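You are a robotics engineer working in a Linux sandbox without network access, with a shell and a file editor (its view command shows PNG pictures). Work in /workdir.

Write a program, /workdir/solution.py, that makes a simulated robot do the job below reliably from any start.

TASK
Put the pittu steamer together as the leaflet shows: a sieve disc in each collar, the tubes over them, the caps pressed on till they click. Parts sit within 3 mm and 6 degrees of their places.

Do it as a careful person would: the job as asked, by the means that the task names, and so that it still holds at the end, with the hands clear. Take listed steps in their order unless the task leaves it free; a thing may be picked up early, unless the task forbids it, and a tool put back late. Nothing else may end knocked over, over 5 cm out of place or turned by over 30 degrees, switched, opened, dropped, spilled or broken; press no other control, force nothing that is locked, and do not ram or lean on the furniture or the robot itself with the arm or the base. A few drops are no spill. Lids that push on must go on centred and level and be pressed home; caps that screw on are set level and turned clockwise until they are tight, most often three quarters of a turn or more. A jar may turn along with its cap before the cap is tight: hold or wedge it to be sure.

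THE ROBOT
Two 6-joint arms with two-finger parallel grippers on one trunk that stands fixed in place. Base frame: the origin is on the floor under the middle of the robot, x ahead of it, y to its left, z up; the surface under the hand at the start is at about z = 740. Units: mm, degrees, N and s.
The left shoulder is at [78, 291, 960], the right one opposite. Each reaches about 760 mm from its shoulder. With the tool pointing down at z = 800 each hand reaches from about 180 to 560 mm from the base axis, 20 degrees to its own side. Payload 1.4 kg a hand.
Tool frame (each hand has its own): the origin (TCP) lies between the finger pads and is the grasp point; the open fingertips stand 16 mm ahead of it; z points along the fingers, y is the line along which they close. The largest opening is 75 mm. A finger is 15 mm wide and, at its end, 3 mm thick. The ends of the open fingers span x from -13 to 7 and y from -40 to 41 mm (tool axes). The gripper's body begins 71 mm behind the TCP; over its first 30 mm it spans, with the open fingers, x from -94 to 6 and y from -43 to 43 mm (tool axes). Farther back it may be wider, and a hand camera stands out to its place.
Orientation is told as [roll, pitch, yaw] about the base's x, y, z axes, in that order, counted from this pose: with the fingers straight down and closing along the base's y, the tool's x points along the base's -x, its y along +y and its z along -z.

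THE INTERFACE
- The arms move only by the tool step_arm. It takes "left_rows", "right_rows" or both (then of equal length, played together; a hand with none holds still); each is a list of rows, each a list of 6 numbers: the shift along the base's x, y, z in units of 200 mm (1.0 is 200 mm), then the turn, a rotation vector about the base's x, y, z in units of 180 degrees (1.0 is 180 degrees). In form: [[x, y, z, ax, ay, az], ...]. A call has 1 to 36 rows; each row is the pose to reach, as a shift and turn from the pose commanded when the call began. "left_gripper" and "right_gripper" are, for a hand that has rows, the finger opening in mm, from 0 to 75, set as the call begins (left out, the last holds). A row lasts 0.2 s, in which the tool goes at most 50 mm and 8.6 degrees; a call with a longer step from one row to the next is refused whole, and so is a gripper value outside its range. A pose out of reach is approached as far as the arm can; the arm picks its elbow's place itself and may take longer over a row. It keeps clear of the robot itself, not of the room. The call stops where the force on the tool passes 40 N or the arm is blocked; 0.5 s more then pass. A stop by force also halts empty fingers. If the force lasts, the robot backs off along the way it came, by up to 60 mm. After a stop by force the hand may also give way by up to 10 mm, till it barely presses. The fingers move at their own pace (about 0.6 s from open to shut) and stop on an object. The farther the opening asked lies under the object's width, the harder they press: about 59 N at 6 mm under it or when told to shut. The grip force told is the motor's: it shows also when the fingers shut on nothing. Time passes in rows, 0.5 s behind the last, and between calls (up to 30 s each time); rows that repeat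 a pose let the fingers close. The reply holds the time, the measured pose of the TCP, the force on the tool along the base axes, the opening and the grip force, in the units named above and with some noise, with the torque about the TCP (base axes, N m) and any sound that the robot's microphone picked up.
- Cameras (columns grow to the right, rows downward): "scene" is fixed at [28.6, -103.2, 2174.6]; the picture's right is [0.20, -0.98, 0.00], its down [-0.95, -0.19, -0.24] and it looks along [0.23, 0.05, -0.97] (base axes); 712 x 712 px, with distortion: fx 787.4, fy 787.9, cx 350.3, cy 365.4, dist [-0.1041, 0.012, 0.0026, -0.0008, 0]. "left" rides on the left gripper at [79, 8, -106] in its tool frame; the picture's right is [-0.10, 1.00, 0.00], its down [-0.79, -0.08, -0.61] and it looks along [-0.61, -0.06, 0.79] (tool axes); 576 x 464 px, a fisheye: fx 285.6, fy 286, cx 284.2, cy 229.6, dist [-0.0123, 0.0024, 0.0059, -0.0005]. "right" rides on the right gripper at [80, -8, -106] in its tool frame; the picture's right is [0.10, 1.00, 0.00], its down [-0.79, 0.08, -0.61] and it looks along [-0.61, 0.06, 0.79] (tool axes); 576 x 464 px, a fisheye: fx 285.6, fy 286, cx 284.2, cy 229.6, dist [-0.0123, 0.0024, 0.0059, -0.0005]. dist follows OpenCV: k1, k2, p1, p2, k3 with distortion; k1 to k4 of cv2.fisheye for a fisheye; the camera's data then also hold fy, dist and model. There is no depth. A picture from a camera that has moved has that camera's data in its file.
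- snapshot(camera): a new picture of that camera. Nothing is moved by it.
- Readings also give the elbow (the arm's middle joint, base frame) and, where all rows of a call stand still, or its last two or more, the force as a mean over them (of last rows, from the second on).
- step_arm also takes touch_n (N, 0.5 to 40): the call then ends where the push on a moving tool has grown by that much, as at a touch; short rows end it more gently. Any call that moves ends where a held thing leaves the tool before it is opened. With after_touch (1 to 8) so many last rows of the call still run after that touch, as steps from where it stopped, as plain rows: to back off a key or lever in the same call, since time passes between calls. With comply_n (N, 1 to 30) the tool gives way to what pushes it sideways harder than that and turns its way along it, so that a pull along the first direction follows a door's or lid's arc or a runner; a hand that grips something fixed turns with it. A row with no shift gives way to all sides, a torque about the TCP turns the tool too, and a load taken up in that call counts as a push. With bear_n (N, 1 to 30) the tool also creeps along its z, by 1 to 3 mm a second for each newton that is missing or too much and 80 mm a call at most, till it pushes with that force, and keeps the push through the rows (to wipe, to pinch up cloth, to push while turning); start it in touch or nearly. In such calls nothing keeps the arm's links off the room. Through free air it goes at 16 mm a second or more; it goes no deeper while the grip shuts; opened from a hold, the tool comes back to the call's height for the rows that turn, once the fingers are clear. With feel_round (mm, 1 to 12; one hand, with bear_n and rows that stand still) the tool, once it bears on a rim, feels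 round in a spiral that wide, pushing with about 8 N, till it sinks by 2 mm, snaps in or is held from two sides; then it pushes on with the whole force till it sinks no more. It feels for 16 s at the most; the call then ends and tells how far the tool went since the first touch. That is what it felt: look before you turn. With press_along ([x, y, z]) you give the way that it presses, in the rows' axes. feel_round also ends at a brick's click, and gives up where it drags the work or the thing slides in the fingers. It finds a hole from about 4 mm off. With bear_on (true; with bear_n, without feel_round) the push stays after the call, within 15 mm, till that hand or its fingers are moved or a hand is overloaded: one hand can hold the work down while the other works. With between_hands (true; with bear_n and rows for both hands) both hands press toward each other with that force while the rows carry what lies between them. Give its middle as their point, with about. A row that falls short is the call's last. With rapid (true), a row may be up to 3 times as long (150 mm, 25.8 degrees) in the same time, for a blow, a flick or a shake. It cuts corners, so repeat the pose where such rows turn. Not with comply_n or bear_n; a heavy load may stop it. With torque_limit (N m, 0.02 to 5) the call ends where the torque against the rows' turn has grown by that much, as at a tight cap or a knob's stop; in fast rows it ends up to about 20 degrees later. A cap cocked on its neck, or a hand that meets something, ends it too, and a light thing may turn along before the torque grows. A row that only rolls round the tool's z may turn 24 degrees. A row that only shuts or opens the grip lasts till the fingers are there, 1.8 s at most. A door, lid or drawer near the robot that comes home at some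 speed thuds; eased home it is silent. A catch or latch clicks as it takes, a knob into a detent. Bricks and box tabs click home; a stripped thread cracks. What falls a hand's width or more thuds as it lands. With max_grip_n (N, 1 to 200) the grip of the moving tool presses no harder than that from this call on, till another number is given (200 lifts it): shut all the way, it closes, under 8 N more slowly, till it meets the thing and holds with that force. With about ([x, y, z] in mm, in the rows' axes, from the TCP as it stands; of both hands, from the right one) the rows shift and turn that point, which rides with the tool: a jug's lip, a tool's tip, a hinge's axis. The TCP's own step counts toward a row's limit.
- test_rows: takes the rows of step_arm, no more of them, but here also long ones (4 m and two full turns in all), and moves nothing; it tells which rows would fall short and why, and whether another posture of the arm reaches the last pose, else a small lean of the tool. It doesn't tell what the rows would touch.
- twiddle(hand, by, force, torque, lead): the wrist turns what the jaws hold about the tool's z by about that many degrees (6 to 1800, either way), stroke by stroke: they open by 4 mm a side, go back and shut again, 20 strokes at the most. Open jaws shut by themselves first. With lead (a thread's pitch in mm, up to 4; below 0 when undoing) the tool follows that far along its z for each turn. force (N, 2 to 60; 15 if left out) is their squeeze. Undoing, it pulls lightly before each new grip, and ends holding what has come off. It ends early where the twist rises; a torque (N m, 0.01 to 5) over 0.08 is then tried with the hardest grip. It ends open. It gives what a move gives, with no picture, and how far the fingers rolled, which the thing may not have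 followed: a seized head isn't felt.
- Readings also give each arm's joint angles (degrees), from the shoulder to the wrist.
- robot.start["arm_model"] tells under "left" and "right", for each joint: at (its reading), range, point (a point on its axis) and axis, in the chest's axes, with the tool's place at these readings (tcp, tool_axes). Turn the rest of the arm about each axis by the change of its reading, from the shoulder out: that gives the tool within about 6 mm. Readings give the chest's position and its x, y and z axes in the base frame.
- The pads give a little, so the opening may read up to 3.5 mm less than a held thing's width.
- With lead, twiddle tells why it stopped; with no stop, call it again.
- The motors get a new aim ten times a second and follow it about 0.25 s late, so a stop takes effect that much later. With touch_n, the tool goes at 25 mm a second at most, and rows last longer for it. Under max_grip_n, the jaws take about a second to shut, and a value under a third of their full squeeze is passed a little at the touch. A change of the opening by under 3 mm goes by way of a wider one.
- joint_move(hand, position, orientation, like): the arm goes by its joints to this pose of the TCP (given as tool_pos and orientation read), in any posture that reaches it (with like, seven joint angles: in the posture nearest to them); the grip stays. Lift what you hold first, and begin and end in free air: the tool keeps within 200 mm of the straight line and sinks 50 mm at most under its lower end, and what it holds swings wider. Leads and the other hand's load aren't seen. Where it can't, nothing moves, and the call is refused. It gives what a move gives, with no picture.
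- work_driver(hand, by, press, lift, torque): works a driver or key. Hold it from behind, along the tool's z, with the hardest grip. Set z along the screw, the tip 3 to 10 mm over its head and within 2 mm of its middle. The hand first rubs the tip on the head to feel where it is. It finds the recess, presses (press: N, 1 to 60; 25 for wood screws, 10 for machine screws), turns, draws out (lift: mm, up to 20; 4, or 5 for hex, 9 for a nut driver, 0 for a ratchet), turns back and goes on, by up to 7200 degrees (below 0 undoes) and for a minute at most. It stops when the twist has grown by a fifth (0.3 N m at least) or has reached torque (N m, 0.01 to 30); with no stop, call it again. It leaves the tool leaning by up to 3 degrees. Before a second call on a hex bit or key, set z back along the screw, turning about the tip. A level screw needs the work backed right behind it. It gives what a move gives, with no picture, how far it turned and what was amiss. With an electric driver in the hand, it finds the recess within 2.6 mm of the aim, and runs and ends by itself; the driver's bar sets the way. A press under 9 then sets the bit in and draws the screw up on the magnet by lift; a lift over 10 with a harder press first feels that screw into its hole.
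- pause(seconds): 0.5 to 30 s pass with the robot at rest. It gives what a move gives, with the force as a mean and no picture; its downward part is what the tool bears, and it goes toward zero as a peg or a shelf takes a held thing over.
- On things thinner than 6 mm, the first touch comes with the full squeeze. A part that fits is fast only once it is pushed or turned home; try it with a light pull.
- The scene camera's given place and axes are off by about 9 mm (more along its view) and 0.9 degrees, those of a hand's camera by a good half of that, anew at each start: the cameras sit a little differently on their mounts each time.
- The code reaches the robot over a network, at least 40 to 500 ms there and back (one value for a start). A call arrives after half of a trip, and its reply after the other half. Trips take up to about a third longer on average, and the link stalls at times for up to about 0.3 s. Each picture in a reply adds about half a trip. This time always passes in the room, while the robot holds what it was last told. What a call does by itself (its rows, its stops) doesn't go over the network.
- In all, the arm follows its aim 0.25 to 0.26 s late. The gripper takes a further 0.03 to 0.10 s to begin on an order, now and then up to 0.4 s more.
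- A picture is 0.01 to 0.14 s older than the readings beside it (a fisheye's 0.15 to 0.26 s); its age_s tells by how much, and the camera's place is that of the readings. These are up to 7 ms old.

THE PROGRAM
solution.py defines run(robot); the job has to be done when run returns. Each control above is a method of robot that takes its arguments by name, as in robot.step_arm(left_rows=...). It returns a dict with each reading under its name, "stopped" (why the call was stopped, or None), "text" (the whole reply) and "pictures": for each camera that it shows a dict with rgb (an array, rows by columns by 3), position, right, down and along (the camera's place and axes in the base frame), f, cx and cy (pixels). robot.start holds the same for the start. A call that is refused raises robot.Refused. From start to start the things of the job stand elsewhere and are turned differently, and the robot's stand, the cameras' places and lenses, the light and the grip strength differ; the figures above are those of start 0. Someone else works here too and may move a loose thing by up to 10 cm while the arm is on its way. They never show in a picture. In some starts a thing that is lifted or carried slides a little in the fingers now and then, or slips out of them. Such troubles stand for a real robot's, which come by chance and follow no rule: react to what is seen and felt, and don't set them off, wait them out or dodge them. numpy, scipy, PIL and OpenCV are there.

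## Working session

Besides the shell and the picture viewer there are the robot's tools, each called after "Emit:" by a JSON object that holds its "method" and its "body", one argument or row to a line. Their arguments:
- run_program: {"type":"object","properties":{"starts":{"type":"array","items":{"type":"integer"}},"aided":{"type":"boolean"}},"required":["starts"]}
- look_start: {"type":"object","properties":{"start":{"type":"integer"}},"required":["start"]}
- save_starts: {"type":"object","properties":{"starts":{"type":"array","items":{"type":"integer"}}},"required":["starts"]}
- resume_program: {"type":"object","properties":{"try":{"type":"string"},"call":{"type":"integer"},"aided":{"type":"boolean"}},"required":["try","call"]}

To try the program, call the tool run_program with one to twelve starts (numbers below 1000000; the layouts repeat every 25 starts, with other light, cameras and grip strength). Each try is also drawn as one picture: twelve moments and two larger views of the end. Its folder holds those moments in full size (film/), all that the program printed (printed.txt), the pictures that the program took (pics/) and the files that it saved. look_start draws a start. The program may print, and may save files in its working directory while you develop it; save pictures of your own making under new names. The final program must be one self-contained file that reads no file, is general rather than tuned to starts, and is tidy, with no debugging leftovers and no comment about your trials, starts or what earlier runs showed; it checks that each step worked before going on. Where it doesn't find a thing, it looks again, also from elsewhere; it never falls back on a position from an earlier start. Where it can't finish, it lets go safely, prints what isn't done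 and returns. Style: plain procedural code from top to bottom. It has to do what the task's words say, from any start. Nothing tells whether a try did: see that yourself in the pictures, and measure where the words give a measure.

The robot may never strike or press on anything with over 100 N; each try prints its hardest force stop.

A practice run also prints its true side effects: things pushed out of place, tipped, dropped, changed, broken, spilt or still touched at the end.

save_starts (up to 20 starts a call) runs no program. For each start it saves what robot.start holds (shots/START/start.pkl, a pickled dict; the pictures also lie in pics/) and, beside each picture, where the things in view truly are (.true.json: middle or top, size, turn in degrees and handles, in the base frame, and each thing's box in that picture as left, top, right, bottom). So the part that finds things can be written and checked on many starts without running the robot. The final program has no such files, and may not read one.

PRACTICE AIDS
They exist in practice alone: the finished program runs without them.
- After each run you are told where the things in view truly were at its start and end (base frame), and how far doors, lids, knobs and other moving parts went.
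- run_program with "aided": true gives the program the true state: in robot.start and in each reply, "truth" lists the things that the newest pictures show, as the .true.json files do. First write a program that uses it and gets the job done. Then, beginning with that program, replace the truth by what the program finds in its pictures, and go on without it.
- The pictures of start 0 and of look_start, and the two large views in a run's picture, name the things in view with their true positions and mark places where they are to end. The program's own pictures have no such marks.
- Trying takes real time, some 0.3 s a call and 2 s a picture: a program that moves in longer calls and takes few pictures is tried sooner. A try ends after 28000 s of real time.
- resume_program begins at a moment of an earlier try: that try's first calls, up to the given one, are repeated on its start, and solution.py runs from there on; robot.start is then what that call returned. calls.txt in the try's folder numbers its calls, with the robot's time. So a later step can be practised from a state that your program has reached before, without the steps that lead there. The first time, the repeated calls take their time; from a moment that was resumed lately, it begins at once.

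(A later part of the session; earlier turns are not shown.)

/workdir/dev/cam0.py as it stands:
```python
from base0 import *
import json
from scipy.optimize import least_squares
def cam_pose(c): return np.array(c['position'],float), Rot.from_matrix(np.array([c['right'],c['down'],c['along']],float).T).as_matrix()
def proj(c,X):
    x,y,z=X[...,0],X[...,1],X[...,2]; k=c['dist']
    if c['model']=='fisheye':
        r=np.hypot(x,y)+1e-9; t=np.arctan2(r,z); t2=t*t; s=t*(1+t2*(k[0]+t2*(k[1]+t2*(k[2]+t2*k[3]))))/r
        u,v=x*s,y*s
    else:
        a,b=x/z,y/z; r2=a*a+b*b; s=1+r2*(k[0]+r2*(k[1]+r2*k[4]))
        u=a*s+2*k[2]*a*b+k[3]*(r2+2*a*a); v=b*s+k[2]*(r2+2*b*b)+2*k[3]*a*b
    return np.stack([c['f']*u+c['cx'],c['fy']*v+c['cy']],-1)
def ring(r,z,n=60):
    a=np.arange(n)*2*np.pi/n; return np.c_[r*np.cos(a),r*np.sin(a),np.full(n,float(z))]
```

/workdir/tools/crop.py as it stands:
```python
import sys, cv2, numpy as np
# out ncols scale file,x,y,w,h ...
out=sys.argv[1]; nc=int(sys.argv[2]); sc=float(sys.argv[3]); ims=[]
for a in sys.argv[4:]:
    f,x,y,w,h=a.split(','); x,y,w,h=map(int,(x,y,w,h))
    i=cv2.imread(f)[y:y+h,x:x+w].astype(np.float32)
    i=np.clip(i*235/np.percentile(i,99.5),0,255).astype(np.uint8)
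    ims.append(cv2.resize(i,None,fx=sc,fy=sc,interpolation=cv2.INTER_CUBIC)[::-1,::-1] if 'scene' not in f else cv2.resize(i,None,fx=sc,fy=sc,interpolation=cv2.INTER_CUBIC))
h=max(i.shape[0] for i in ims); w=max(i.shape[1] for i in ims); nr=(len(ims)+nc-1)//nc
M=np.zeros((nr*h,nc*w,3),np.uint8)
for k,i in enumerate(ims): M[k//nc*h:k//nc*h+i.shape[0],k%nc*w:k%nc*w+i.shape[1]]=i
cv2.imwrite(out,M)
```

Emit:
{"method": "run_program", "body": {
  "starts": [3,4,8,12,17,23],
  "aided": true
}}

```text
start 3: the program ran to its end; ended at 64 s after 44 calls; force stops 0; side effects: none; picture: runs/008_start3/film.png
truly, at the start (base frame, mm): steamer pot middle [504.0, -51.0, 781.0], turned 84.0 degrees; three-collar lid middle [481.0, 332.0, 753.0], turned 95.0 degrees; sieve disc middle [295.0, 159.0, 751.0], turned -50.0 degrees; steaming tube middle [520.0, -250.0, 802.0], turned -14.0 degrees; sieve disc middle [283.0, -8.0, 751.0], turned -178.0 degrees; steaming tube middle [421.0, -309.0, 802.0], turned 1.0 degrees; sieve disc middle [495.0, 169.0, 751.0], turned 121.0 degrees; steaming tube middle [535.0, -366.0, 802.0], turned -111.0 degrees; tube cap middle [335.0, -103.0, 755.0], turned 163.0 degrees; tube cap middle [427.0, -220.0, 755.0], turned -111.0 degrees; tube cap middle [298.0, -298.0, 755.0], turned 26.0 degrees; leaflet middle [734.0, 14.0, 873.0], turned -93.0 degrees
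truly, at the end (base frame, mm): steamer pot middle [504.0, -51.0, 781.0], turned 84.0 degrees; three-collar lid middle [481.0, 332.0, 753.0], turned 95.0 degrees; sieve disc middle [295.0, 159.0, 751.0], turned -50.0 degrees; steaming tube middle [520.0, -250.0, 802.0], turned -14.0 degrees; sieve disc middle [283.0, -8.0, 751.0], turned -178.0 degrees; steaming tube middle [421.0, -309.0, 802.0], turned 1.0 degrees; sieve disc middle [495.0, 169.0, 751.0], turned 121.0 degrees; steaming tube middle [535.0, -366.0, 802.0], turned -111.0 degrees; tube cap middle [335.0, -103.0, 755.0], turned 163.0 degrees; tube cap middle [427.0, -220.0, 755.0], turned -111.0 degrees; tube cap middle [298.0, -298.0, 755.0], turned 26.0 degrees; wide pierced sleeve middle [445.0, -545.0, 778.0], turned -90.0 degrees; leaflet middle [734.0, 14.0, 873.0], turned -93.0 degrees
6.2 None [array([-0.6,  1.4, -1.1, -1.4,  0.9,  0.4]), array([-0.6,  2. , -2.2,  1.7, -1.2, -1. ])]
10.9 None [array([ 0.3,  1.2, -0.7,  0.9, -0.9, -0.8]), array([ 0.5, -2. ,  1. , -1.4,  1.1,  0.7])]
14.8 None [array([ 0.5,  1.3,  1.1, -1.6, -1.1, -0.1]), array([-0.4, -1.3, -1. ,  1.2, -1.1, -0.6])]
18.7 None [array([-0.3, -1.5,  0.8,  1.1, -0.9, -0.6]), array([ 0.3,  1.5, -1. ,  0.9,  1. ,  0.6])]
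23.7 None [array([-0.2,  1.8, -1.6,  1.5,  1.1,  1. ]), array([-0.4,  1.6, -1.4,  1.3, -1.1, -0.7])]
28.4 None [array([ 0.5, -1.7,  0.7, -1.2,  1.2,  0.8]), array([ 0.6, -2. ,  1.5, -1.6,  1.3,  0.9])]
32.1 None [array([ 0.5, -1.5,  0.8,  0.9, -1. ,  0.7]), array([-0.3,  1.8, -2. ,  1.6, -1.1, -0.9])]
37.6 None [array([-0.5, -0.5, -1.3,  1.2, -1. , -0.6]), array([-0.5, -1.7,  0.7, -1.2, -0.9, -0.6])]
41.8 None [array([ 0.3,  0.8,  1.5, -1.6, -1. ,  0.6]), array([ 0.5,  1.3, -1.2,  1.2,  1.1,  0.7])]
46.0 None [array([ 0.6, -1.5, -1.5,  1.6,  1.2,  0.7]), array([-0.4, -1.8,  1. , -1.2, -1. , -0.5])]
50.9 None [array([-0.4,  1.6, -1.7, -1. , -1.3, -0.8]), array([ 0.5, -1.5,  0.7,  1.7, -0.4, -0.9])]
54.9 None [array([ 0.2, -1.6,  0.8,  1.3,  0.8,  0.6]), array([ 0.7, -1.6,  0.9, -1.3,  1.1,  0.7])]
59.0 None [array([-0.4,  1.4, -1.3,  1.2, -1.1, -0.9]), array([ 0.7,  1.4, -1.5,  1.5,  1.1,  0.5])]
63.9 None [array([ 0.6, -1.5,  0.5, -0.9,  1.3,  0.7]), array([-0.6, -1.9,  1.2, -1.6, -1.2, -0.7])]

start 4: the program ran to its end; ended at 64 s after 44 calls; force stops 0; side effects: none; picture: runs/008_start4/film.png
truly, at the start (base frame, mm): steamer pot middle [541.0, -10.0, 781.0], turned -95.0 degrees; three-collar lid middle [537.0, 237.0, 753.0], turned 12.0 degrees; sieve disc middle [314.0, 67.0, 751.0], turned 78.0 degrees; steaming tube middle [603.0, -183.0, 802.0], turned -89.0 degrees; sieve disc middle [353.0, 196.0, 751.0], turned -83.0 degrees; steaming tube middle [619.0, -304.0, 802.0], turned 40.0 degrees; sieve disc middle [363.0, 288.0, 751.0], turned 22.0 degrees; steaming tube middle [503.0, -282.0, 802.0], turned -22.0 degrees; tube cap middle [516.0, -193.0, 755.0], turned 81.0 degrees; tube cap middle [385.0, -84.0, 755.0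], turned -3.0 degrees; tube cap middle [386.0, -181.0, 755.0], turned 28.0 degrees; stove wick middle [360.0, -624.0, 774.0], turned -90.0 degrees; stove wick middle [400.0, -624.0, 774.0], turned -90.0 degrees; stove wick middle [360.0, -660.0, 774.0], turned -90.0 degrees; wide pierced sleeve middle [495.0, -545.0, 778.0], turned -90.0 degrees; stove wick middle [400.0, -660.0, 774.0], turned -90.0 degrees
truly, at the end (base frame, mm): steamer pot middle [541.0, -10.0, 781.0], turned -95.0 degrees; three-collar lid middle [537.0, 237.0, 753.0], turned 12.0 degrees; sieve disc middle [314.0, 67.0, 751.0], turned 78.0 degrees; steaming tube middle [603.0, -183.0, 802.0], turned -89.0 degrees; sieve disc middle [353.0, 196.0, 751.0], turned -83.0 degrees; steaming tube middle [619.0, -304.0, 802.0], turned 40.0 degrees; sieve disc middle [363.0, 288.0, 751.0], turned 22.0 degrees; steaming tube middle [503.0, -282.0, 802.0], turned -22.0 degrees; tube cap middle [516.0, -193.0, 755.0], turned 81.0 degrees; tube cap middle [385.0, -84.0, 755.0], turned -3.0 degrees; tube cap middle [386.0, -181.0, 755.0], turned 28.0 degrees; leaflet middle [790.0, 39.0, 873.0], turned -87.0 degrees; wide pierced sleeve middle [495.0, -545.0, 778.0], turned -90.0 degrees
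7.1 None [array([-0.2,  1.5, -1.6, -0.6, -0.9, -0.7]), array([-0.5,  1.5, -1.2,  1.4, -1.1, -0.5])]
12.7 None [array([ 0.4,  1.1, -0.9,  0.7,  1. ,  1. ]), array([-0.3,  0.8,  0.3, -1.2, -0.7, -0.5])]
16.5 None [array([ 0.3, -1.5,  1.4, -1.6,  1. , -1. ]), array([ 0.6, -1.7,  0.6, -1.2,  1.3,  0.9])]
21.6 None [array([-0.3,  1.5, -1.8,  1.3, -1.1, -0.8]), array([ 0.7,  1.2, -0.5, -1.3, -0.9, -0.5])]
26.8 None [array([ 0.3, -1.6,  1.2, -1.2,  1.2,  0.8]), array([-0.6, -0.5,  1.1,  1.1,  1.2,  0.7])]
31.0 None [array([ 0.3,  0.6,  1.2, -1.2, -1.2, -0.7]), array([ 0.4, -1.9,  1.3, -1.7, -0.6,  0.7])]
34.5 None [array([-0.1,  1.3, -1.3, -1.2, -1. , -0.6]), array([-0.6, -1.7,  1. , -0.9, -1.1, -0.9])]
38.4 None [array([ 0.3,  0.9, -0.2,  0.3,  1. ,  0.7]), array([ 0.6,  1.8, -1.7,  1.7,  1. ,  0.7])]
43.0 None [array([-0.4, -1.6,  0.9, -1. , -1.1, -0.9]), array([ 0.6,  1.2,  0.9, -1.4,  1.1,  0.6])]
47.3 None [array([ 0.3,  1.6, -1.7,  1.3,  0.9,  0.9]), array([-0.6, -0. ,  0.7, -1.4, -1.1, -0.7])]
51.3 None [array([ 0.4, -1.4,  1. ,  0.9, -1. , -0.7]), array([ 0.5, -1.6,  0.9,  1.2,  1. , -0.7])]
54.9 None [array([-0.2,  1.1, -0.8, -1.2, -0.9,  0.9]), array([-0.3,  1.3, -1.4, -1.1, -0.9, -0.8])]
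59.0 None [array([ 0.2, -1.4,  1.1,  0.6,  1.1,  0.7]), array([-0.3,  1.6, -1.5,  1.3,  1. ,  0.7])]
64.0 None [array([-0.1,  0.9, -0.7, -1.3, -1.2, -0.7]), array([ 0.6, -1.4,  0.7, -1.3, -0.9, -0.7])]

start 8: the program ran to its end; ended at 70 s after 44 calls; force stops 0; side effects: none; picture: runs/008_start8/film.png
truly, at the start (base frame, mm): steamer pot middle [512.0, -11.0, 781.0], turned -102.0 degrees; three-collar lid middle [515.0, 257.0, 753.0], turned -77.0 degrees; sieve disc middle [306.0, 195.0, 751.0], turned -118.0 degrees; steaming tube middle [565.0, -180.0, 802.0], turned -103.0 degrees; sieve disc middle [327.0, 366.0, 751.0], turned 11.0 degrees; steaming tube middle [590.0, -294.0, 802.0], turned -105.0 degrees; sieve disc middle [314.0, 118.0, 751.0], turned 162.0 degrees; steaming tube middle [528.0, -409.0, 802.0], turned 155.0 degrees; tube cap middle [310.0, -242.0, 755.0], turned -9.0 degrees; tube cap middle [342.0, -155.0, 755.0], turned -98.0 degrees; tube cap middle [401.0, -276.0, 755.0], turned -110.0 degrees; stove wick middle [310.0, -624.0, 774.0], turned -90.0 degrees; stove wick middle [350.0, -624.0, 774.0], turned -90.0 degrees; wide pierced sleeve middle [445.0, -545.0, 778.0], turned -90.0 degrees; stove wick middle [310.0, -660.0, 774.0], turned -90.0 degrees; stove wick middle [350.0, -660.0, 774.0], turned -90.0 degrees
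truly, at the end (base frame, mm): steamer pot middle [512.0, -11.0, 781.0], turned -102.0 degrees; three-collar lid middle [515.0, 257.0, 753.0], turned -77.0 degrees; sieve disc middle [306.0, 195.0, 751.0], turned -118.0 degrees; steaming tube middle [565.0, -180.0, 802.0], turned -103.0 degrees; sieve disc middle [327.0, 366.0, 751.0], turned 11.0 degrees; steaming tube middle [590.0, -294.0, 802.0], turned -105.0 degrees; sieve disc middle [314.0, 118.0, 751.0], turned 162.0 degrees; steaming tube middle [528.0, -409.0, 802.0], turned 155.0 degrees; tube cap middle [310.0, -242.0, 755.0], turned -9.0 degrees; tube cap middle [342.0, -155.0, 755.0], turned -98.0 degrees; tube cap middle [401.0, -276.0, 755.0], turned -110.0 degrees; leaflet middle [754.0, -22.0, 873.0], turned -89.0 degrees
6.1 None [array([-0.5,  1.5, -1.5, -0.7,  0.7,  0.8]), array([-0.4,  1. , -1.1, -1.8,  0.5,  0.8])]
10.2 None [array([-0.5, -1.7,  1.5, -1.4, -0.9, -1. ]), array([ 0.4, -1.3,  0.8,  1. , -0.8, -0.7])]
14.3 None [array([ 0.3,  1.1,  1.3,  0.9, -0.9, -0.6]), array([-0.2, -1. , -1.4,  1.2, -0.8, -0.5])]
18.7 None [array([ 0.4,  1.3, -1.3,  0.9,  0.9,  0.8]), array([ 0.4, -1.3,  0.4, -1. , -0.9,  1.1])]
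23.5 None [array([ 0.3,  1.8, -1.9,  1.4,  0.7,  0.4]), array([-0.2,  1.6, -1.4,  1.5, -0.6, -0.8])]
28.7 None [array([-0.4, -1.9,  1.1, -1.3,  0.8,  0.6]), array([ 0.3, -1.5,  0.7, -1.3,  1.2,  0.9])]
34.4 None [array([ 0.4,  1.1, -0.2,  0.4, -0.9, -0.7]), array([-0.4,  1.6,  0.8, -1.4, -1. , -0.9])]
40.6 None [array([-0.5, -1.8,  1. , -1.2,  0.8,  0.6]), array([ 0.5,  1. , -1.1,  1. ,  1.3,  1.1])]
46.8 None [array([ 0.3,  1.9, -1.6,  1.1, -0.8, -0.7]), array([-0.4, -1.6,  1. ,  1.2, -1.2, -1.1])]
51.4 None [array([-0.4, -1.8,  0.6,  1. , -0.9, -0.6]), array([ 0.4,  1.4, -1.6,  1. ,  1.1,  1. ])]
55.5 None [array([ 0.2,  0.8,  0.5, -0.9,  1. ,  0.5]), array([ 0.1, -1.6,  0.9,  1.2, -1.1, -1. ])]
60.7 None [array([-0.4, -1.5,  1.3, -1.2,  0.8,  0.7]), array([-0.2,  0.6,  0.6, -1.2, -0.8,  0.8])]
64.8 None [array([-0.4,  1.2, -1.1, -1.1, -1. , -0.5]), array([-0.2,  0.9,  0.3,  1.7,  0.9,  1. ])]
69.3 None [array([-0.5, -1.6,  0.9,  0.6,  0.9,  0.7]), array([ 0.1,  1.5, -1.9,  1.8,  1. ,  1. ])]

start 12: the program ran to its end; ended at 86 s after 44 calls; force stops 0; side effects: none; picture: runs/008_start12/film.png
truly, at the start (base frame, mm): steamer pot middle [465.0, -69.0, 781.0], turned -66.0 degrees; three-collar lid middle [484.0, 231.0, 753.0], turned -107.0 degrees; sieve disc middle [278.0, -33.0, 751.0], turned 111.0 degrees; steaming tube middle [544.0, -272.0, 802.0], turned 89.0 degrees; sieve disc middle [304.0, 155.0, 751.0], turned 125.0 degrees; steaming tube middle [606.0, -371.0, 802.0], turned -112.0 degrees; sieve disc middle [405.0, 402.0, 751.0], turned -55.0 degrees; steaming tube middle [344.0, -432.0, 802.0], turned -41.0 degrees; tube cap middle [476.0, -438.0, 755.0], turned -18.0 degrees; tube cap middle [276.0, -135.0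, 755.0], turned 125.0 degrees; tube cap middle [389.0, -303.0, 755.0], turned 12.0 degrees; stove wick middle [310.0, -674.0, 774.0], turned -90.0 degrees; stove wick middle [350.0, -674.0, 774.0], turned -90.0 degrees; wide pierced sleeve middle [445.0, -595.0, 778.0], turned -90.0 degrees; stove wick middle [310.0, -710.0, 774.0], turned -90.0 degrees; stove wick middle [350.0, -710.0, 774.0], turned -90.0 degrees
truly, at the end (base frame, mm): steamer pot middle [465.0, -69.0, 781.0], turned -66.0 degrees; three-collar lid middle [484.0, 231.0, 753.0], turned -107.0 degrees; sieve disc middle [278.0, -33.0, 751.0], turned 111.0 degrees; steaming tube middle [544.0, -272.0, 802.0], turned 89.0 degrees; sieve disc middle [304.0, 155.0, 751.0], turned 125.0 degrees; steaming tube middle [606.0, -371.0, 802.0], turned -112.0 degrees; sieve disc middle [405.0, 402.0, 751.0], turned -55.0 degrees; steaming tube middle [344.0, -432.0, 802.0], turned -41.0 degrees; tube cap middle [476.0, -438.0, 755.0], turned -18.0 degrees; tube cap middle [276.0, -135.0, 755.0], turned 125.0 degrees; tube cap middle [389.0, -303.0, 755.0], turned 12.0 degrees; leaflet middle [741.0, -2.0, 873.0], turned -94.0 degrees
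7.4 None [array([ 0.3,  1.3, -0.7,  0.9, -1. , -0.9]), array([-0.7,  0.9,  0.4, -1.1, -1.1, -1. ])]
13.7 None [array([-0.5, -1.3,  1. , -1.5,  0.9,  0.9]), array([ 0.6,  1.1, -1.5,  1.2,  1.2,  0.9])]
19.6 None [array([-0.4,  1.6, -1.8,  1.5, -0.7, -0.6]), array([ 0.2,  1.2, -1.3, -0.8, -0.9, -1. ])]
24.4 None [array([-0.7,  1. , -0.9, -1.5, -1.2, -1.1]), array([-0.4, -2. , -0.8, -0. , -0.8, -0.7])]
30.0 None [array([ 0.4, -1.5,  0.7, -1.3,  1.1,  0.6]), array([ 0.2, -1.3,  0.4, -0.9,  0.9,  0.7])]
36.3 None [array([-0.2, -1.6, -1.2, -1.1, -1. , -0.7]), array([-0.5,  1.9, -2. ,  1.5, -1. , -1. ])]
42.2 None [array([ 0.3, -1.2,  0.3,  1.7,  1. ,  0.8]), array([-0.3, -1.6,  0.3, -0.9,  1.1,  0.8])]
48.0 None [array([-0.4, -1.6, -0.5, -1.4, -1.3, -0.6]), array([ 0.6, -1.6,  0.5, -0.8, -0.7, -0.8])]
53.3 None [array([ 0.2,  1.5, -1.6,  1.5,  0.9,  0.6]), array([ 0.5, -1.6,  1.2, -1.5,  0.9,  0.8])]
59.8 None [array([ 0.2, -1.6,  1.2, -1.3, -1. , -0.7]), array([-0.3,  1.2, -1. ,  1. , -0.8, -0.7])]
64.9 None [array([-0.3,  1.3, -1.3, -1.4, -0.8,  0.8]), array([ 0.5,  1.9, -2. ,  1.7,  1. ,  0.8])]
71.9 None [array([-0.5, -1.2,  0.6,  1.2,  0.7,  0.6]), array([ 0.5, -1.3,  0.8, -0.1,  1.3,  1. ])]
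78.8 None [array([ 0.3,  1.1, -1.3, -1.5,  0.8,  0.5]), array([-0.6,  1.4, -1.5, -0.7, -1.1, -1.3])]
84.9 None [array([-0.3, -1.5,  0.8,  1.5, -0.7, -0.6]), array([ 0.5, -2. ,  0.8,  0.7,  0.9,  0.8])]

start 17: the program ran to its end; ended at 76 s after 44 calls; force stops 0; side effects: none; picture: runs/008_start17/film.png
truly, at the start (base frame, mm): steamer pot middle [489.0, -82.0, 781.0], turned -96.0 degrees; three-collar lid middle [577.0, 195.0, 753.0], turned -89.0 degrees; sieve disc middle [442.0, 216.0, 751.0], turned 108.0 degrees; steaming tube middle [515.0, -396.0, 802.0], turned -168.0 degrees; sieve disc middle [334.0, 237.0, 751.0], turned -63.0 degrees; steaming tube middle [649.0, -395.0, 802.0], turned -74.0 degrees; sieve disc middle [429.0, 312.0, 751.0], turned -17.0 degrees; steaming tube middle [321.0, -250.0, 802.0], turned 154.0 degrees; tube cap middle [420.0, -305.0, 755.0], turned 85.0 degrees; tube cap middle [527.0, -309.0, 755.0], turned 178.0 degrees; tube cap middle [406.0, -418.0, 755.0], turned -70.0 degrees; stove wick middle [360.0, -724.0, 774.0], turned -90.0 degrees; stove wick middle [400.0, -724.0, 774.0], turned -90.0 degrees; wide pierced sleeve middle [495.0, -645.0, 778.0], turned -90.0 degrees; stove wick middle [360.0, -760.0, 774.0], turned -90.0 degrees; stove wick middle [400.0, -760.0, 774.0], turned -90.0 degrees
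truly, at the end (base frame, mm): steamer pot middle [489.0, -82.0, 781.0], turned -96.0 degrees; three-collar lid middle [577.0, 195.0, 753.0], turned -89.0 degrees; sieve disc middle [442.0, 216.0, 751.0], turned 108.0 degrees; steaming tube middle [515.0, -396.0, 802.0], turned -168.0 degrees; sieve disc middle [334.0, 237.0, 751.0], turned -63.0 degrees; steaming tube middle [649.0, -395.0, 802.0], turned -74.0 degrees; sieve disc middle [429.0, 312.0, 751.0], turned -17.0 degrees; steaming tube middle [321.0, -250.0, 802.0], turned 154.0 degrees; tube cap middle [420.0, -305.0, 755.0], turned 85.0 degrees; tube cap middle [527.0, -309.0, 755.0], turned 178.0 degrees; tube cap middle [406.0, -418.0, 755.0], turned -70.0 degrees; leaflet middle [809.0, -112.0, 873.0], turned -90.0 degrees; wide pierced sleeve middle [495.0, -645.0, 778.0], turned -90.0 degrees
7.3 None [array([-0.4,  1.6, -1.4,  1.4,  0. ,  0.7]), array([ 0.3,  1.2, -1.5,  1.5,  1.1,  1. ])]
12.4 None [array([ 0.6, -1.1,  0.3, -0.7, -0.8, -1. ]), array([-0.3,  0.9, -0.6, -1.9,  0.7, -0.8])]
18.6 None [array([ 0.5,  1.2,  1. , -1.3,  0.8,  1.1]), array([ 0.5, -1.9,  0.9,  1.3, -1. , -0.9])]
23.9 None [array([ 0.6, -0.8, -1.1, -1.3, -0.4, -0.8]), array([-0.6, -1.4,  0.6, -1.3,  0.6,  0.5])]
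29.1 None [array([ 0.5,  1.3, -1.1,  1.1, -0.6,  1. ]), array([ 0.3,  1.3, -1.1, -1.7,  0.7, -0.4])]
34.2 None [array([-0.8, -2.1,  1.3, -1.6,  0.6, -1.3]), array([-0.1,  1.2, -0.9,  1.4, -0.7, -1. ])]
39.1 None [array([ 0.3,  1.3, -1.2,  1.3, -1.1, -1. ]), array([-0.3, -2.2,  1.3,  1.1,  1. ,  0.7])]
44.0 None [array([-0.4, -1.5,  0.6, -1.2, -1. , -1. ]), array([ 0.4, -1.8,  0.8, -1. ,  1. ,  1.1])]
49.2 None [array([ 0.3,  1.2, -1.1,  1.1,  0.9,  0.9]), array([-0.2,  1.4, -1.7, -1.3, -1. , -0.8])]
54.0 None [array([-0.3, -1.8,  0.9, -1.3, -0.9, -0.7]), array([ 0.5, -1.7,  1.1, -1.4,  1.3,  1.1])]
59.4 None [array([ 0.8, -0.4, -0.6,  0.8,  1.2,  1.1]), array([-0.4,  2. , -1.9,  1.6, -0.9, -1. ])]
64.3 None [array([-0.5, -1.5,  1. ,  1.1,  1. ,  1.1]), array([ 0.2,  1.2, -0.2, -1.6, -1.1, -1. ])]
69.2 None [array([ 0.4, -1.4,  1.1, -1.5, -0.8, -0.9]), array([-0.4, -1.3,  0.7,  1.3, -0.7, -0.2])]
74.3 None [array([-0.5,  1.4, -1.5,  1.4,  0.7,  0.8]), array([-0.6,  1.1,  1. , -1.4, -1.4, -1. ])]

start 23: the program ran to its end; ended at 63 s after 44 calls; force stops 0; side effects: none; picture: runs/008_start23/film.png
truly, at the start (base frame, mm): steamer pot middle [515.0, 66.0, 781.0], turned -91.0 degrees; three-collar lid middle [513.0, 324.0, 753.0], turned 166.0 degrees; sieve disc middle [321.0, -9.0, 751.0], turned 117.0 degrees; steaming tube middle [523.0, -130.0, 802.0], turned -42.0 degrees; sieve disc middle [329.0, 360.0, 751.0], turned -38.0 degrees; steaming tube middle [620.0, -220.0, 802.0], turned -82.0 degrees; sieve disc middle [304.0, 187.0, 751.0], turned 158.0 degrees; steaming tube middle [323.0, -399.0, 802.0], turned 159.0 degrees; tube cap middle [409.0, -123.0, 755.0], turned 172.0 degrees; tube cap middle [390.0, -253.0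, 755.0], turned 83.0 degrees; tube cap middle [572.0, -344.0, 755.0], turned -25.0 degrees; stove wick middle [310.0, -574.0, 774.0], turned -90.0 degrees; stove wick middle [350.0, -574.0, 774.0], turned -90.0 degrees; stove wick middle [310.0, -610.0, 774.0], turned -90.0 degrees; wide pierced sleeve middle [445.0, -495.0, 778.0], turned -90.0 degrees; stove wick middle [350.0, -610.0, 774.0], turned -90.0 degrees
truly, at the end (base frame, mm): steamer pot middle [515.0, 66.0, 781.0], turned -91.0 degrees; three-collar lid middle [513.0, 324.0, 753.0], turned 166.0 degrees; sieve disc middle [321.0, -9.0, 751.0], turned 117.0 degrees; steaming tube middle [523.0, -130.0, 802.0], turned -42.0 degrees; sieve disc middle [329.0, 360.0, 751.0], turned -38.0 degrees; steaming tube middle [620.0, -220.0, 802.0], turned -82.0 degrees; sieve disc middle [304.0, 187.0, 751.0], turned 158.0 degrees; steaming tube middle [323.0, -399.0, 802.0], turned 159.0 degrees; tube cap middle [409.0, -123.0, 755.0], turned 172.0 degrees; tube cap middle [390.0, -253.0, 755.0], turned 83.0 degrees; tube cap middle [572.0, -344.0, 755.0], turned -25.0 degrees; wide pierced sleeve middle [445.0, -495.0, 778.0], turned -90.0 degrees; stove wick middle [350.0, -574.0, 774.0], turned -90.0 degrees; leaflet middle [758.0, 56.0, 873.0], turned -89.0 degrees; stove wick middle [350.0, -610.0, 774.0], turned -90.0 degrees; stove wick middle [310.0, -610.0, 774.0], turned -90.0 degrees
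6.2 None [array([-0.4,  0.9, -1.1, -1.4, -1. , -0.6]), array([-0.4,  1.6, -1.6, -0.7, -1.1, -0.8])]
11.2 None [array([ 0.1,  1.3, -1.4, -1.2,  0.9,  0.8]), array([ 0.6, -1.5,  0.6, -0.8, -1.2, -0.8])]
14.8 None [array([-0.4,  1.7, -1.6,  1.4, -0.8, -0.7]), array([ 0.5,  1.2, -1.2, -1.3,  1.1,  0.9])]
19.6 None [array([-0.4, -1.3,  0.7, -1. , -1. , -1. ]), array([-0.3,  0.5, -0.5,  1.1, -1. , -0.7])]
23.3 None [array([-0.6, -1.1, -1.2,  1. ,  0.6,  0.7]), array([ 0.7,  0.5, -1.3,  1. , -1.1, -0.5])]
27.3 None [array([0.5, 1. , 0.9, 1. , 1. , 0.9]), array([ 0.5,  1.5, -1.4,  1.3, -1.1, -1. ])]
31.9 None [array([ 0.2,  1. , -1.1, -1.3,  0.9,  0.6]), array([ 0.5, -1.7,  1.2, -1.4,  1.1,  0.6])]
36.1 None [array([-0.1, -1.6, -1. , -1.2, -0.9, -0.7]), array([-0.5,  0.9, -0.8,  0.8, -1.1, -0.8])]
40.0 None [array([ 0.3,  1.3, -1.3, -1.1, -1. , -0.7]), array([ 0.2,  1.6, -1.7,  1.3, -0.8, -0.6])]
44.1 None [array([-0.3, -1.9, -0.9,  1. , -0.9, -0.7]), array([-0.4, -1.6,  0.4, -0.6, -1. , -0.8])]
48.0 None [array([ 0.4, -1.8,  1.4, -1.3,  0.6,  0.5]), array([ 0.6,  1.5, -1.2,  1. ,  0.8,  1. ])]
53.2 None [array([ 0.5,  1. , -0.5,  0.5, -0.8, -0.8]), array([ 0.6, -1.8,  0.9, -1.2, -1.1, -0.6])]
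58.2 None [array([ 0.4, -1.7,  0.8, -0.9,  0.9,  0.6]), array([-0. , -1.7, -1.1,  1. ,  1. ,  0.8])]
62.8 None [array([ 0.5,  1.3, -1.4,  1.2,  1.1,  0.9]), array([-0.4, -1.2,  0.3, -0.6, -1.1, -0.6])]
```

```bash
cd /workdir; ls -la --time-style=full-iso runs/008*/log.pkl runs/008*/film.png runs/008*/solution.py; grep -h leaflet shots/3/pics/*.true.json | python3 -c "
import sys,json
for l in sys.stdin: print([t for t in json.loads(l)['things'] if t['name']=='leaflet'])"
```

```text
-rw-r--r-- 1 agent agent 1054613 1970-01-01 00:00:00.000000000 +0000 runs/008_start12/film.png
-rw-r--r-- 1 agent agent  160469 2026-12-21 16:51:54.684667357 +0000 runs/008_start12/log.pkl
-rw-r--r-- 1 agent agent    4173 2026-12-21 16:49:45.007437657 +0000 runs/008_start12/solution.py
-rw-r--r-- 1 agent agent 1206485 1970-01-01 00:00:00.000000000 +0000 runs/008_start17/film.png
-rw-r--r-- 1 agent agent  152139 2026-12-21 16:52:06.628517483 +0000 runs/008_start17/log.pkl
-rw-r--r-- 1 agent agent    4173 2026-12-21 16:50:15.339985027 +0000 runs/008_start17/solution.py
-rw-r--r-- 1 agent agent 1094712 1970-01-01 00:00:00.000000000 +0000 runs/008_start23/film.png
-rw-r--r-- 1 agent agent  164502 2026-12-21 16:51:36.315951739 +0000 runs/008_start23/log.pkl
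-rw-r--r-- 1 agent agent    4173 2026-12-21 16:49:43.004330919 +0000 runs/008_start23/solution.py
-rw-r--r-- 1 agent agent 1122827 1970-01-01 00:00:00.000000000 +0000 runs/008_start3/film.png
-rw-r--r-- 1 agent agent  162537 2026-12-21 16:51:32.638393784 +0000 runs/008_start3/log.pkl
-rw-r--r-- 1 agent agent    4173 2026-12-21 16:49:44.636475349 +0000 runs/008_start3/solution.py
-rw-r--r-- 1 agent agent 1105900 1970-01-01 00:00:00.000000000 +0000 runs/008_start4/film.png
-rw-r--r-- 1 agent agent  163711 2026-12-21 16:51:36.251885212 +0000 runs/008_start4/log.pkl
-rw-r--r-- 1 agent agent    4173 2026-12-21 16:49:43.972664958 +0000 runs/008_start4/solution.py
-rw-r--r-- 1 agent agent 1156891 1970-01-01 00:00:00.000000000 +0000 runs/008_start8/film.png
-rw-r--r-- 1 agent agent  168374 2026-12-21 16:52:03.228517366 +0000 runs/008_start8/log.pkl
-rw-r--r-- 1 agent agent    4173 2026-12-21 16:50:12.472907607 +0000 runs/008_start8/solution.py
[{'name': 'leaflet', 'centre': [734.0, 14.0, 873.0], 'size': [420.0, 193.0, 265.0], 'yaw': -93.0, 'tilt': 0, 'foot_top_z': [740.0, 1005.0], 'box': [104, 290, 365, 459]}]
[{'name': 'leaflet', 'centre': [734.0, 14.0, 873.0], 'size': [420.0, 193.0, 265.0], 'yaw': -93.0, 'tilt': 0, 'foot_top_z': [740.0, 1005.0], 'box': [239, 275, 466, 440]}]
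[{'name': 'leaflet', 'centre': [734.0, 14.0, 873.0], 'size': [420.0, 193.0, 265.0], 'yaw': -93.0, 'tilt': 0, 'foot_top_z': [740.0, 1005.0], 'box': [355, 56, 653, 428]}]
```

```bash
cd /workdir/dev; cat > vis0.py <<'E'
from cam0 import *
import glob,os
def load(path):
    c=json.load(open(path.replace('.png','.json'))); c['rgb']=cv2.imread(path)[:,:,::-1].copy(); return c
def prep(c):
    f=c['rgb'].astype(np.float32); r,g,b=f[...,0],f[...,1],f[...,2]; L=(r+g+b)/3
    c['F']=cv2.GaussianBlur(np.dstack([L,1.2*(r-b),.6*(r-2*g+b)])/np.median(L),(0,0),.6); c['p'],c['R']=cam_pose(c)
    return c
def sample(F,uv):
    sh=uv.shape[:-1]; m=uv.reshape(sh[0],-1,2).astype(np.float32)
    return cv2.remap(F,m,None,cv2.INTER_CUBIC,borderMode=cv2.BORDER_REPLICATE).reshape(*sh,*F.shape[2:])
def show(c,pts,out=None,box=None,sc=2,cols=None):
    im=np.clip(c['rgb'][:,:,::-1]*(110/np.median(c['rgb'])*.8),0,255).astype(np.uint8); x,y,w,h=box or (0,0,im.shape[1],im.shape[0])
    im=cv2.warpAffine(im,np.array([[sc,0,-sc*x],[0,sc,-sc*y]],float),(int(w*sc),int(h*sc)),flags=cv2.INTER_CUBIC)
    for k,P in enumerate(pts):
        for u in P: cv2.circle(im,(int((u[0]-x)*sc*8),int((u[1]-y)*sc*8)),8,(cols or [(0,255,0),(0,0,255),(255,0,0),(0,255,255),(255,0,255)])[k%5],-1,cv2.LINE_AA,3)
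    if c['model']=='fisheye': im=im[::-1,::-1].copy()
    if out: cv2.imwrite(out,im)
    return im
def tile(ims,nc,out):
    h=max(i.shape[0] for i in ims); w=max(i.shape[1] for i in ims); nr=(len(ims)+nc-1)//nc
    M=np.zeros((nr*h,nc*w,3),np.uint8)
    for k,i in enumerate(ims): M[k//nc*h:k//nc*h+i.shape[0],k%nc*w:k%nc*w+i.shape[1]]=i
    cv2.imwrite(out,M)
def unproj(c,uv):
    a=(uv[...,0]-c['cx'])/c['f']; b=(uv[...,1]-c['cy'])/c['fy']; d=np.hypot(a,b)+1e-9; t=d.copy(); k=c['dist']
    for _ in range(5): t2=t*t; t=d/(1+t2*(k[0]+t2*(k[1]+t2*(k[2]+t2*k[3]))))
    return np.stack([np.sin(t)*a/d,np.sin(t)*b/d,np.cos(t)],-1)
E
python3 - <<'E'
from vis0 import *
ims=[]
for f in ['004_start0/pics/013_left','004_start0/pics/015_left','007_start3/pics/055_left','004_start0/pics/023_left']:
    c=prep(load(f'../runs/{f}.png'))
    im=cv2.resize(c['rgb'][:,:,::-1],None,fx=1,fy=1)
    L=c['F'][...,0]; n,lab,st,cen=cv2.connectedComponentsWithStats(((L<.3)&(cv2.blur(L,(21,21))>.8)).astype(np.uint8))
    print(f,[(cen[i].round(1),st[i,4]) for i in range(1,n) if st[i,4]>8 and cen[i,1]<260])
E
cd ..; P=runs/004_start0/pics; python3 tools/crop.py view/a.png 2 3.4 $P/015_left.png,160,40,270,210 $P/023_left.png,160,15,270,210 $P/026_left.png,150,45,270,210 runs/004_start0/pics/030_right.png,0,50,270,210
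```

```text
004_start0/pics/013_left [(array([562.5,  68. ]), np.int32(157)), (array([ 1.2, 75.8]), np.int32(18)), (array([253.9, 152.5]), np.int32(55)), (array([333.9, 172.5]), np.int32(35)), (array([273.8, 213.2]), np.int32(19))]
004_start0/pics/015_left [(array([285.2,  59.2]), np.int32(336)), (array([573.8,  87.8]), np.int32(25)), (array([243. , 123.6]), np.int32(29)), (array([354.7, 154.5]), np.int32(76)), (array([271. , 204.5]), np.int32(16))]
007_start3/pics/055_left [(array([567. ,  76.2]), np.int32(120)), (array([ 3.1, 73. ]), np.int32(46)), (array([27.2, 86.8]), np.int32(13)), (array([352.2, 103.6]), np.int32(37)), (array([384.9, 158.1]), np.int32(36)), (array([317.5, 162.3]), np.int32(40))]
004_start0/pics/023_left [(array([57.,  1.]), np.int32(10)), (array([458.7,  77.8]), np.int32(58)), (array([ 1.9, 73.7]), np.int32(31)), (array([474.5, 101.7]), np.int32(15)), (array([ 86., 138.]), np.int32(28))]
```

View /workdir/view/a.png

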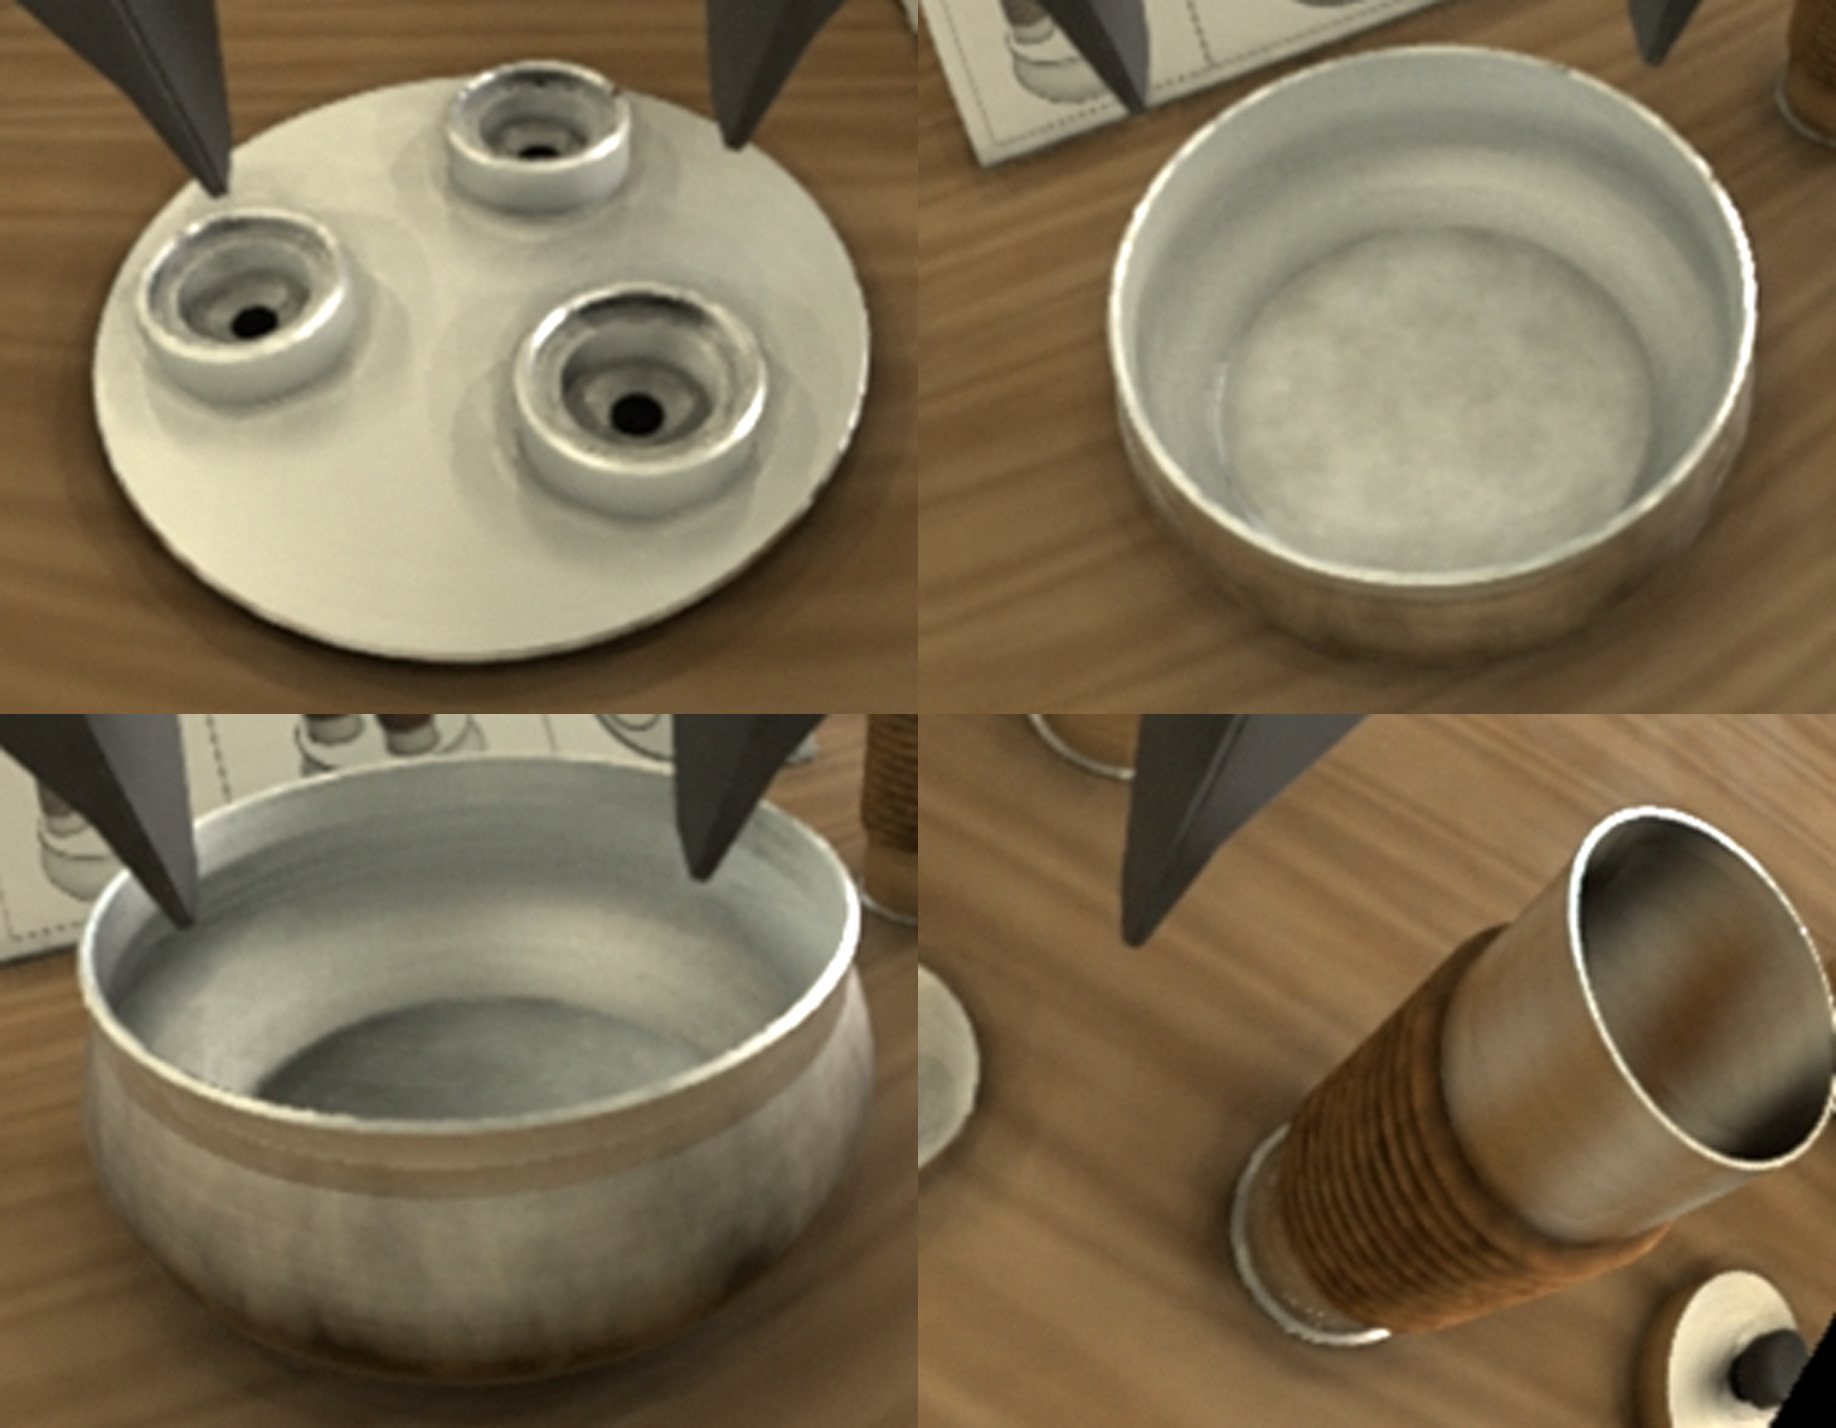

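```bash
cd /workdir/dev; python3 - <<'E'
from vis0 import *
ims=[]
for f,box in [('042_left',(100,180,400,250)),('052_left',(100,180,400,250))]:
    c=load(f'../runs/007_start3/pics/{f}.png'); x,y,w,h=box; sc=4
    im=(255*(c['rgb'][:,:,::-1]/255)**.6).astype(np.uint8)
    im=cv2.warpAffine(im,np.array([[sc,0,-sc*x],[0,sc,-sc*y]],float),(w*sc,h*sc),flags=cv2.INTER_CUBIC)
    for u in range(x,x+w,20):
        cv2.putText(im,str(u),((u-x)*sc,12),0,.45,(0,0,255))
        for v in range(y,y+h,20): cv2.circle(im,((u-x)*sc,(v-y)*sc),1,(0,255,255),-1)
    for v in range(y,y+h,20): cv2.putText(im,str(v),(0,(v-y)*sc),0,.45,(0,0,255))
    ims.append(im)
tile(ims,1,'../view/a.png')
E
```

```text
(no output)
```

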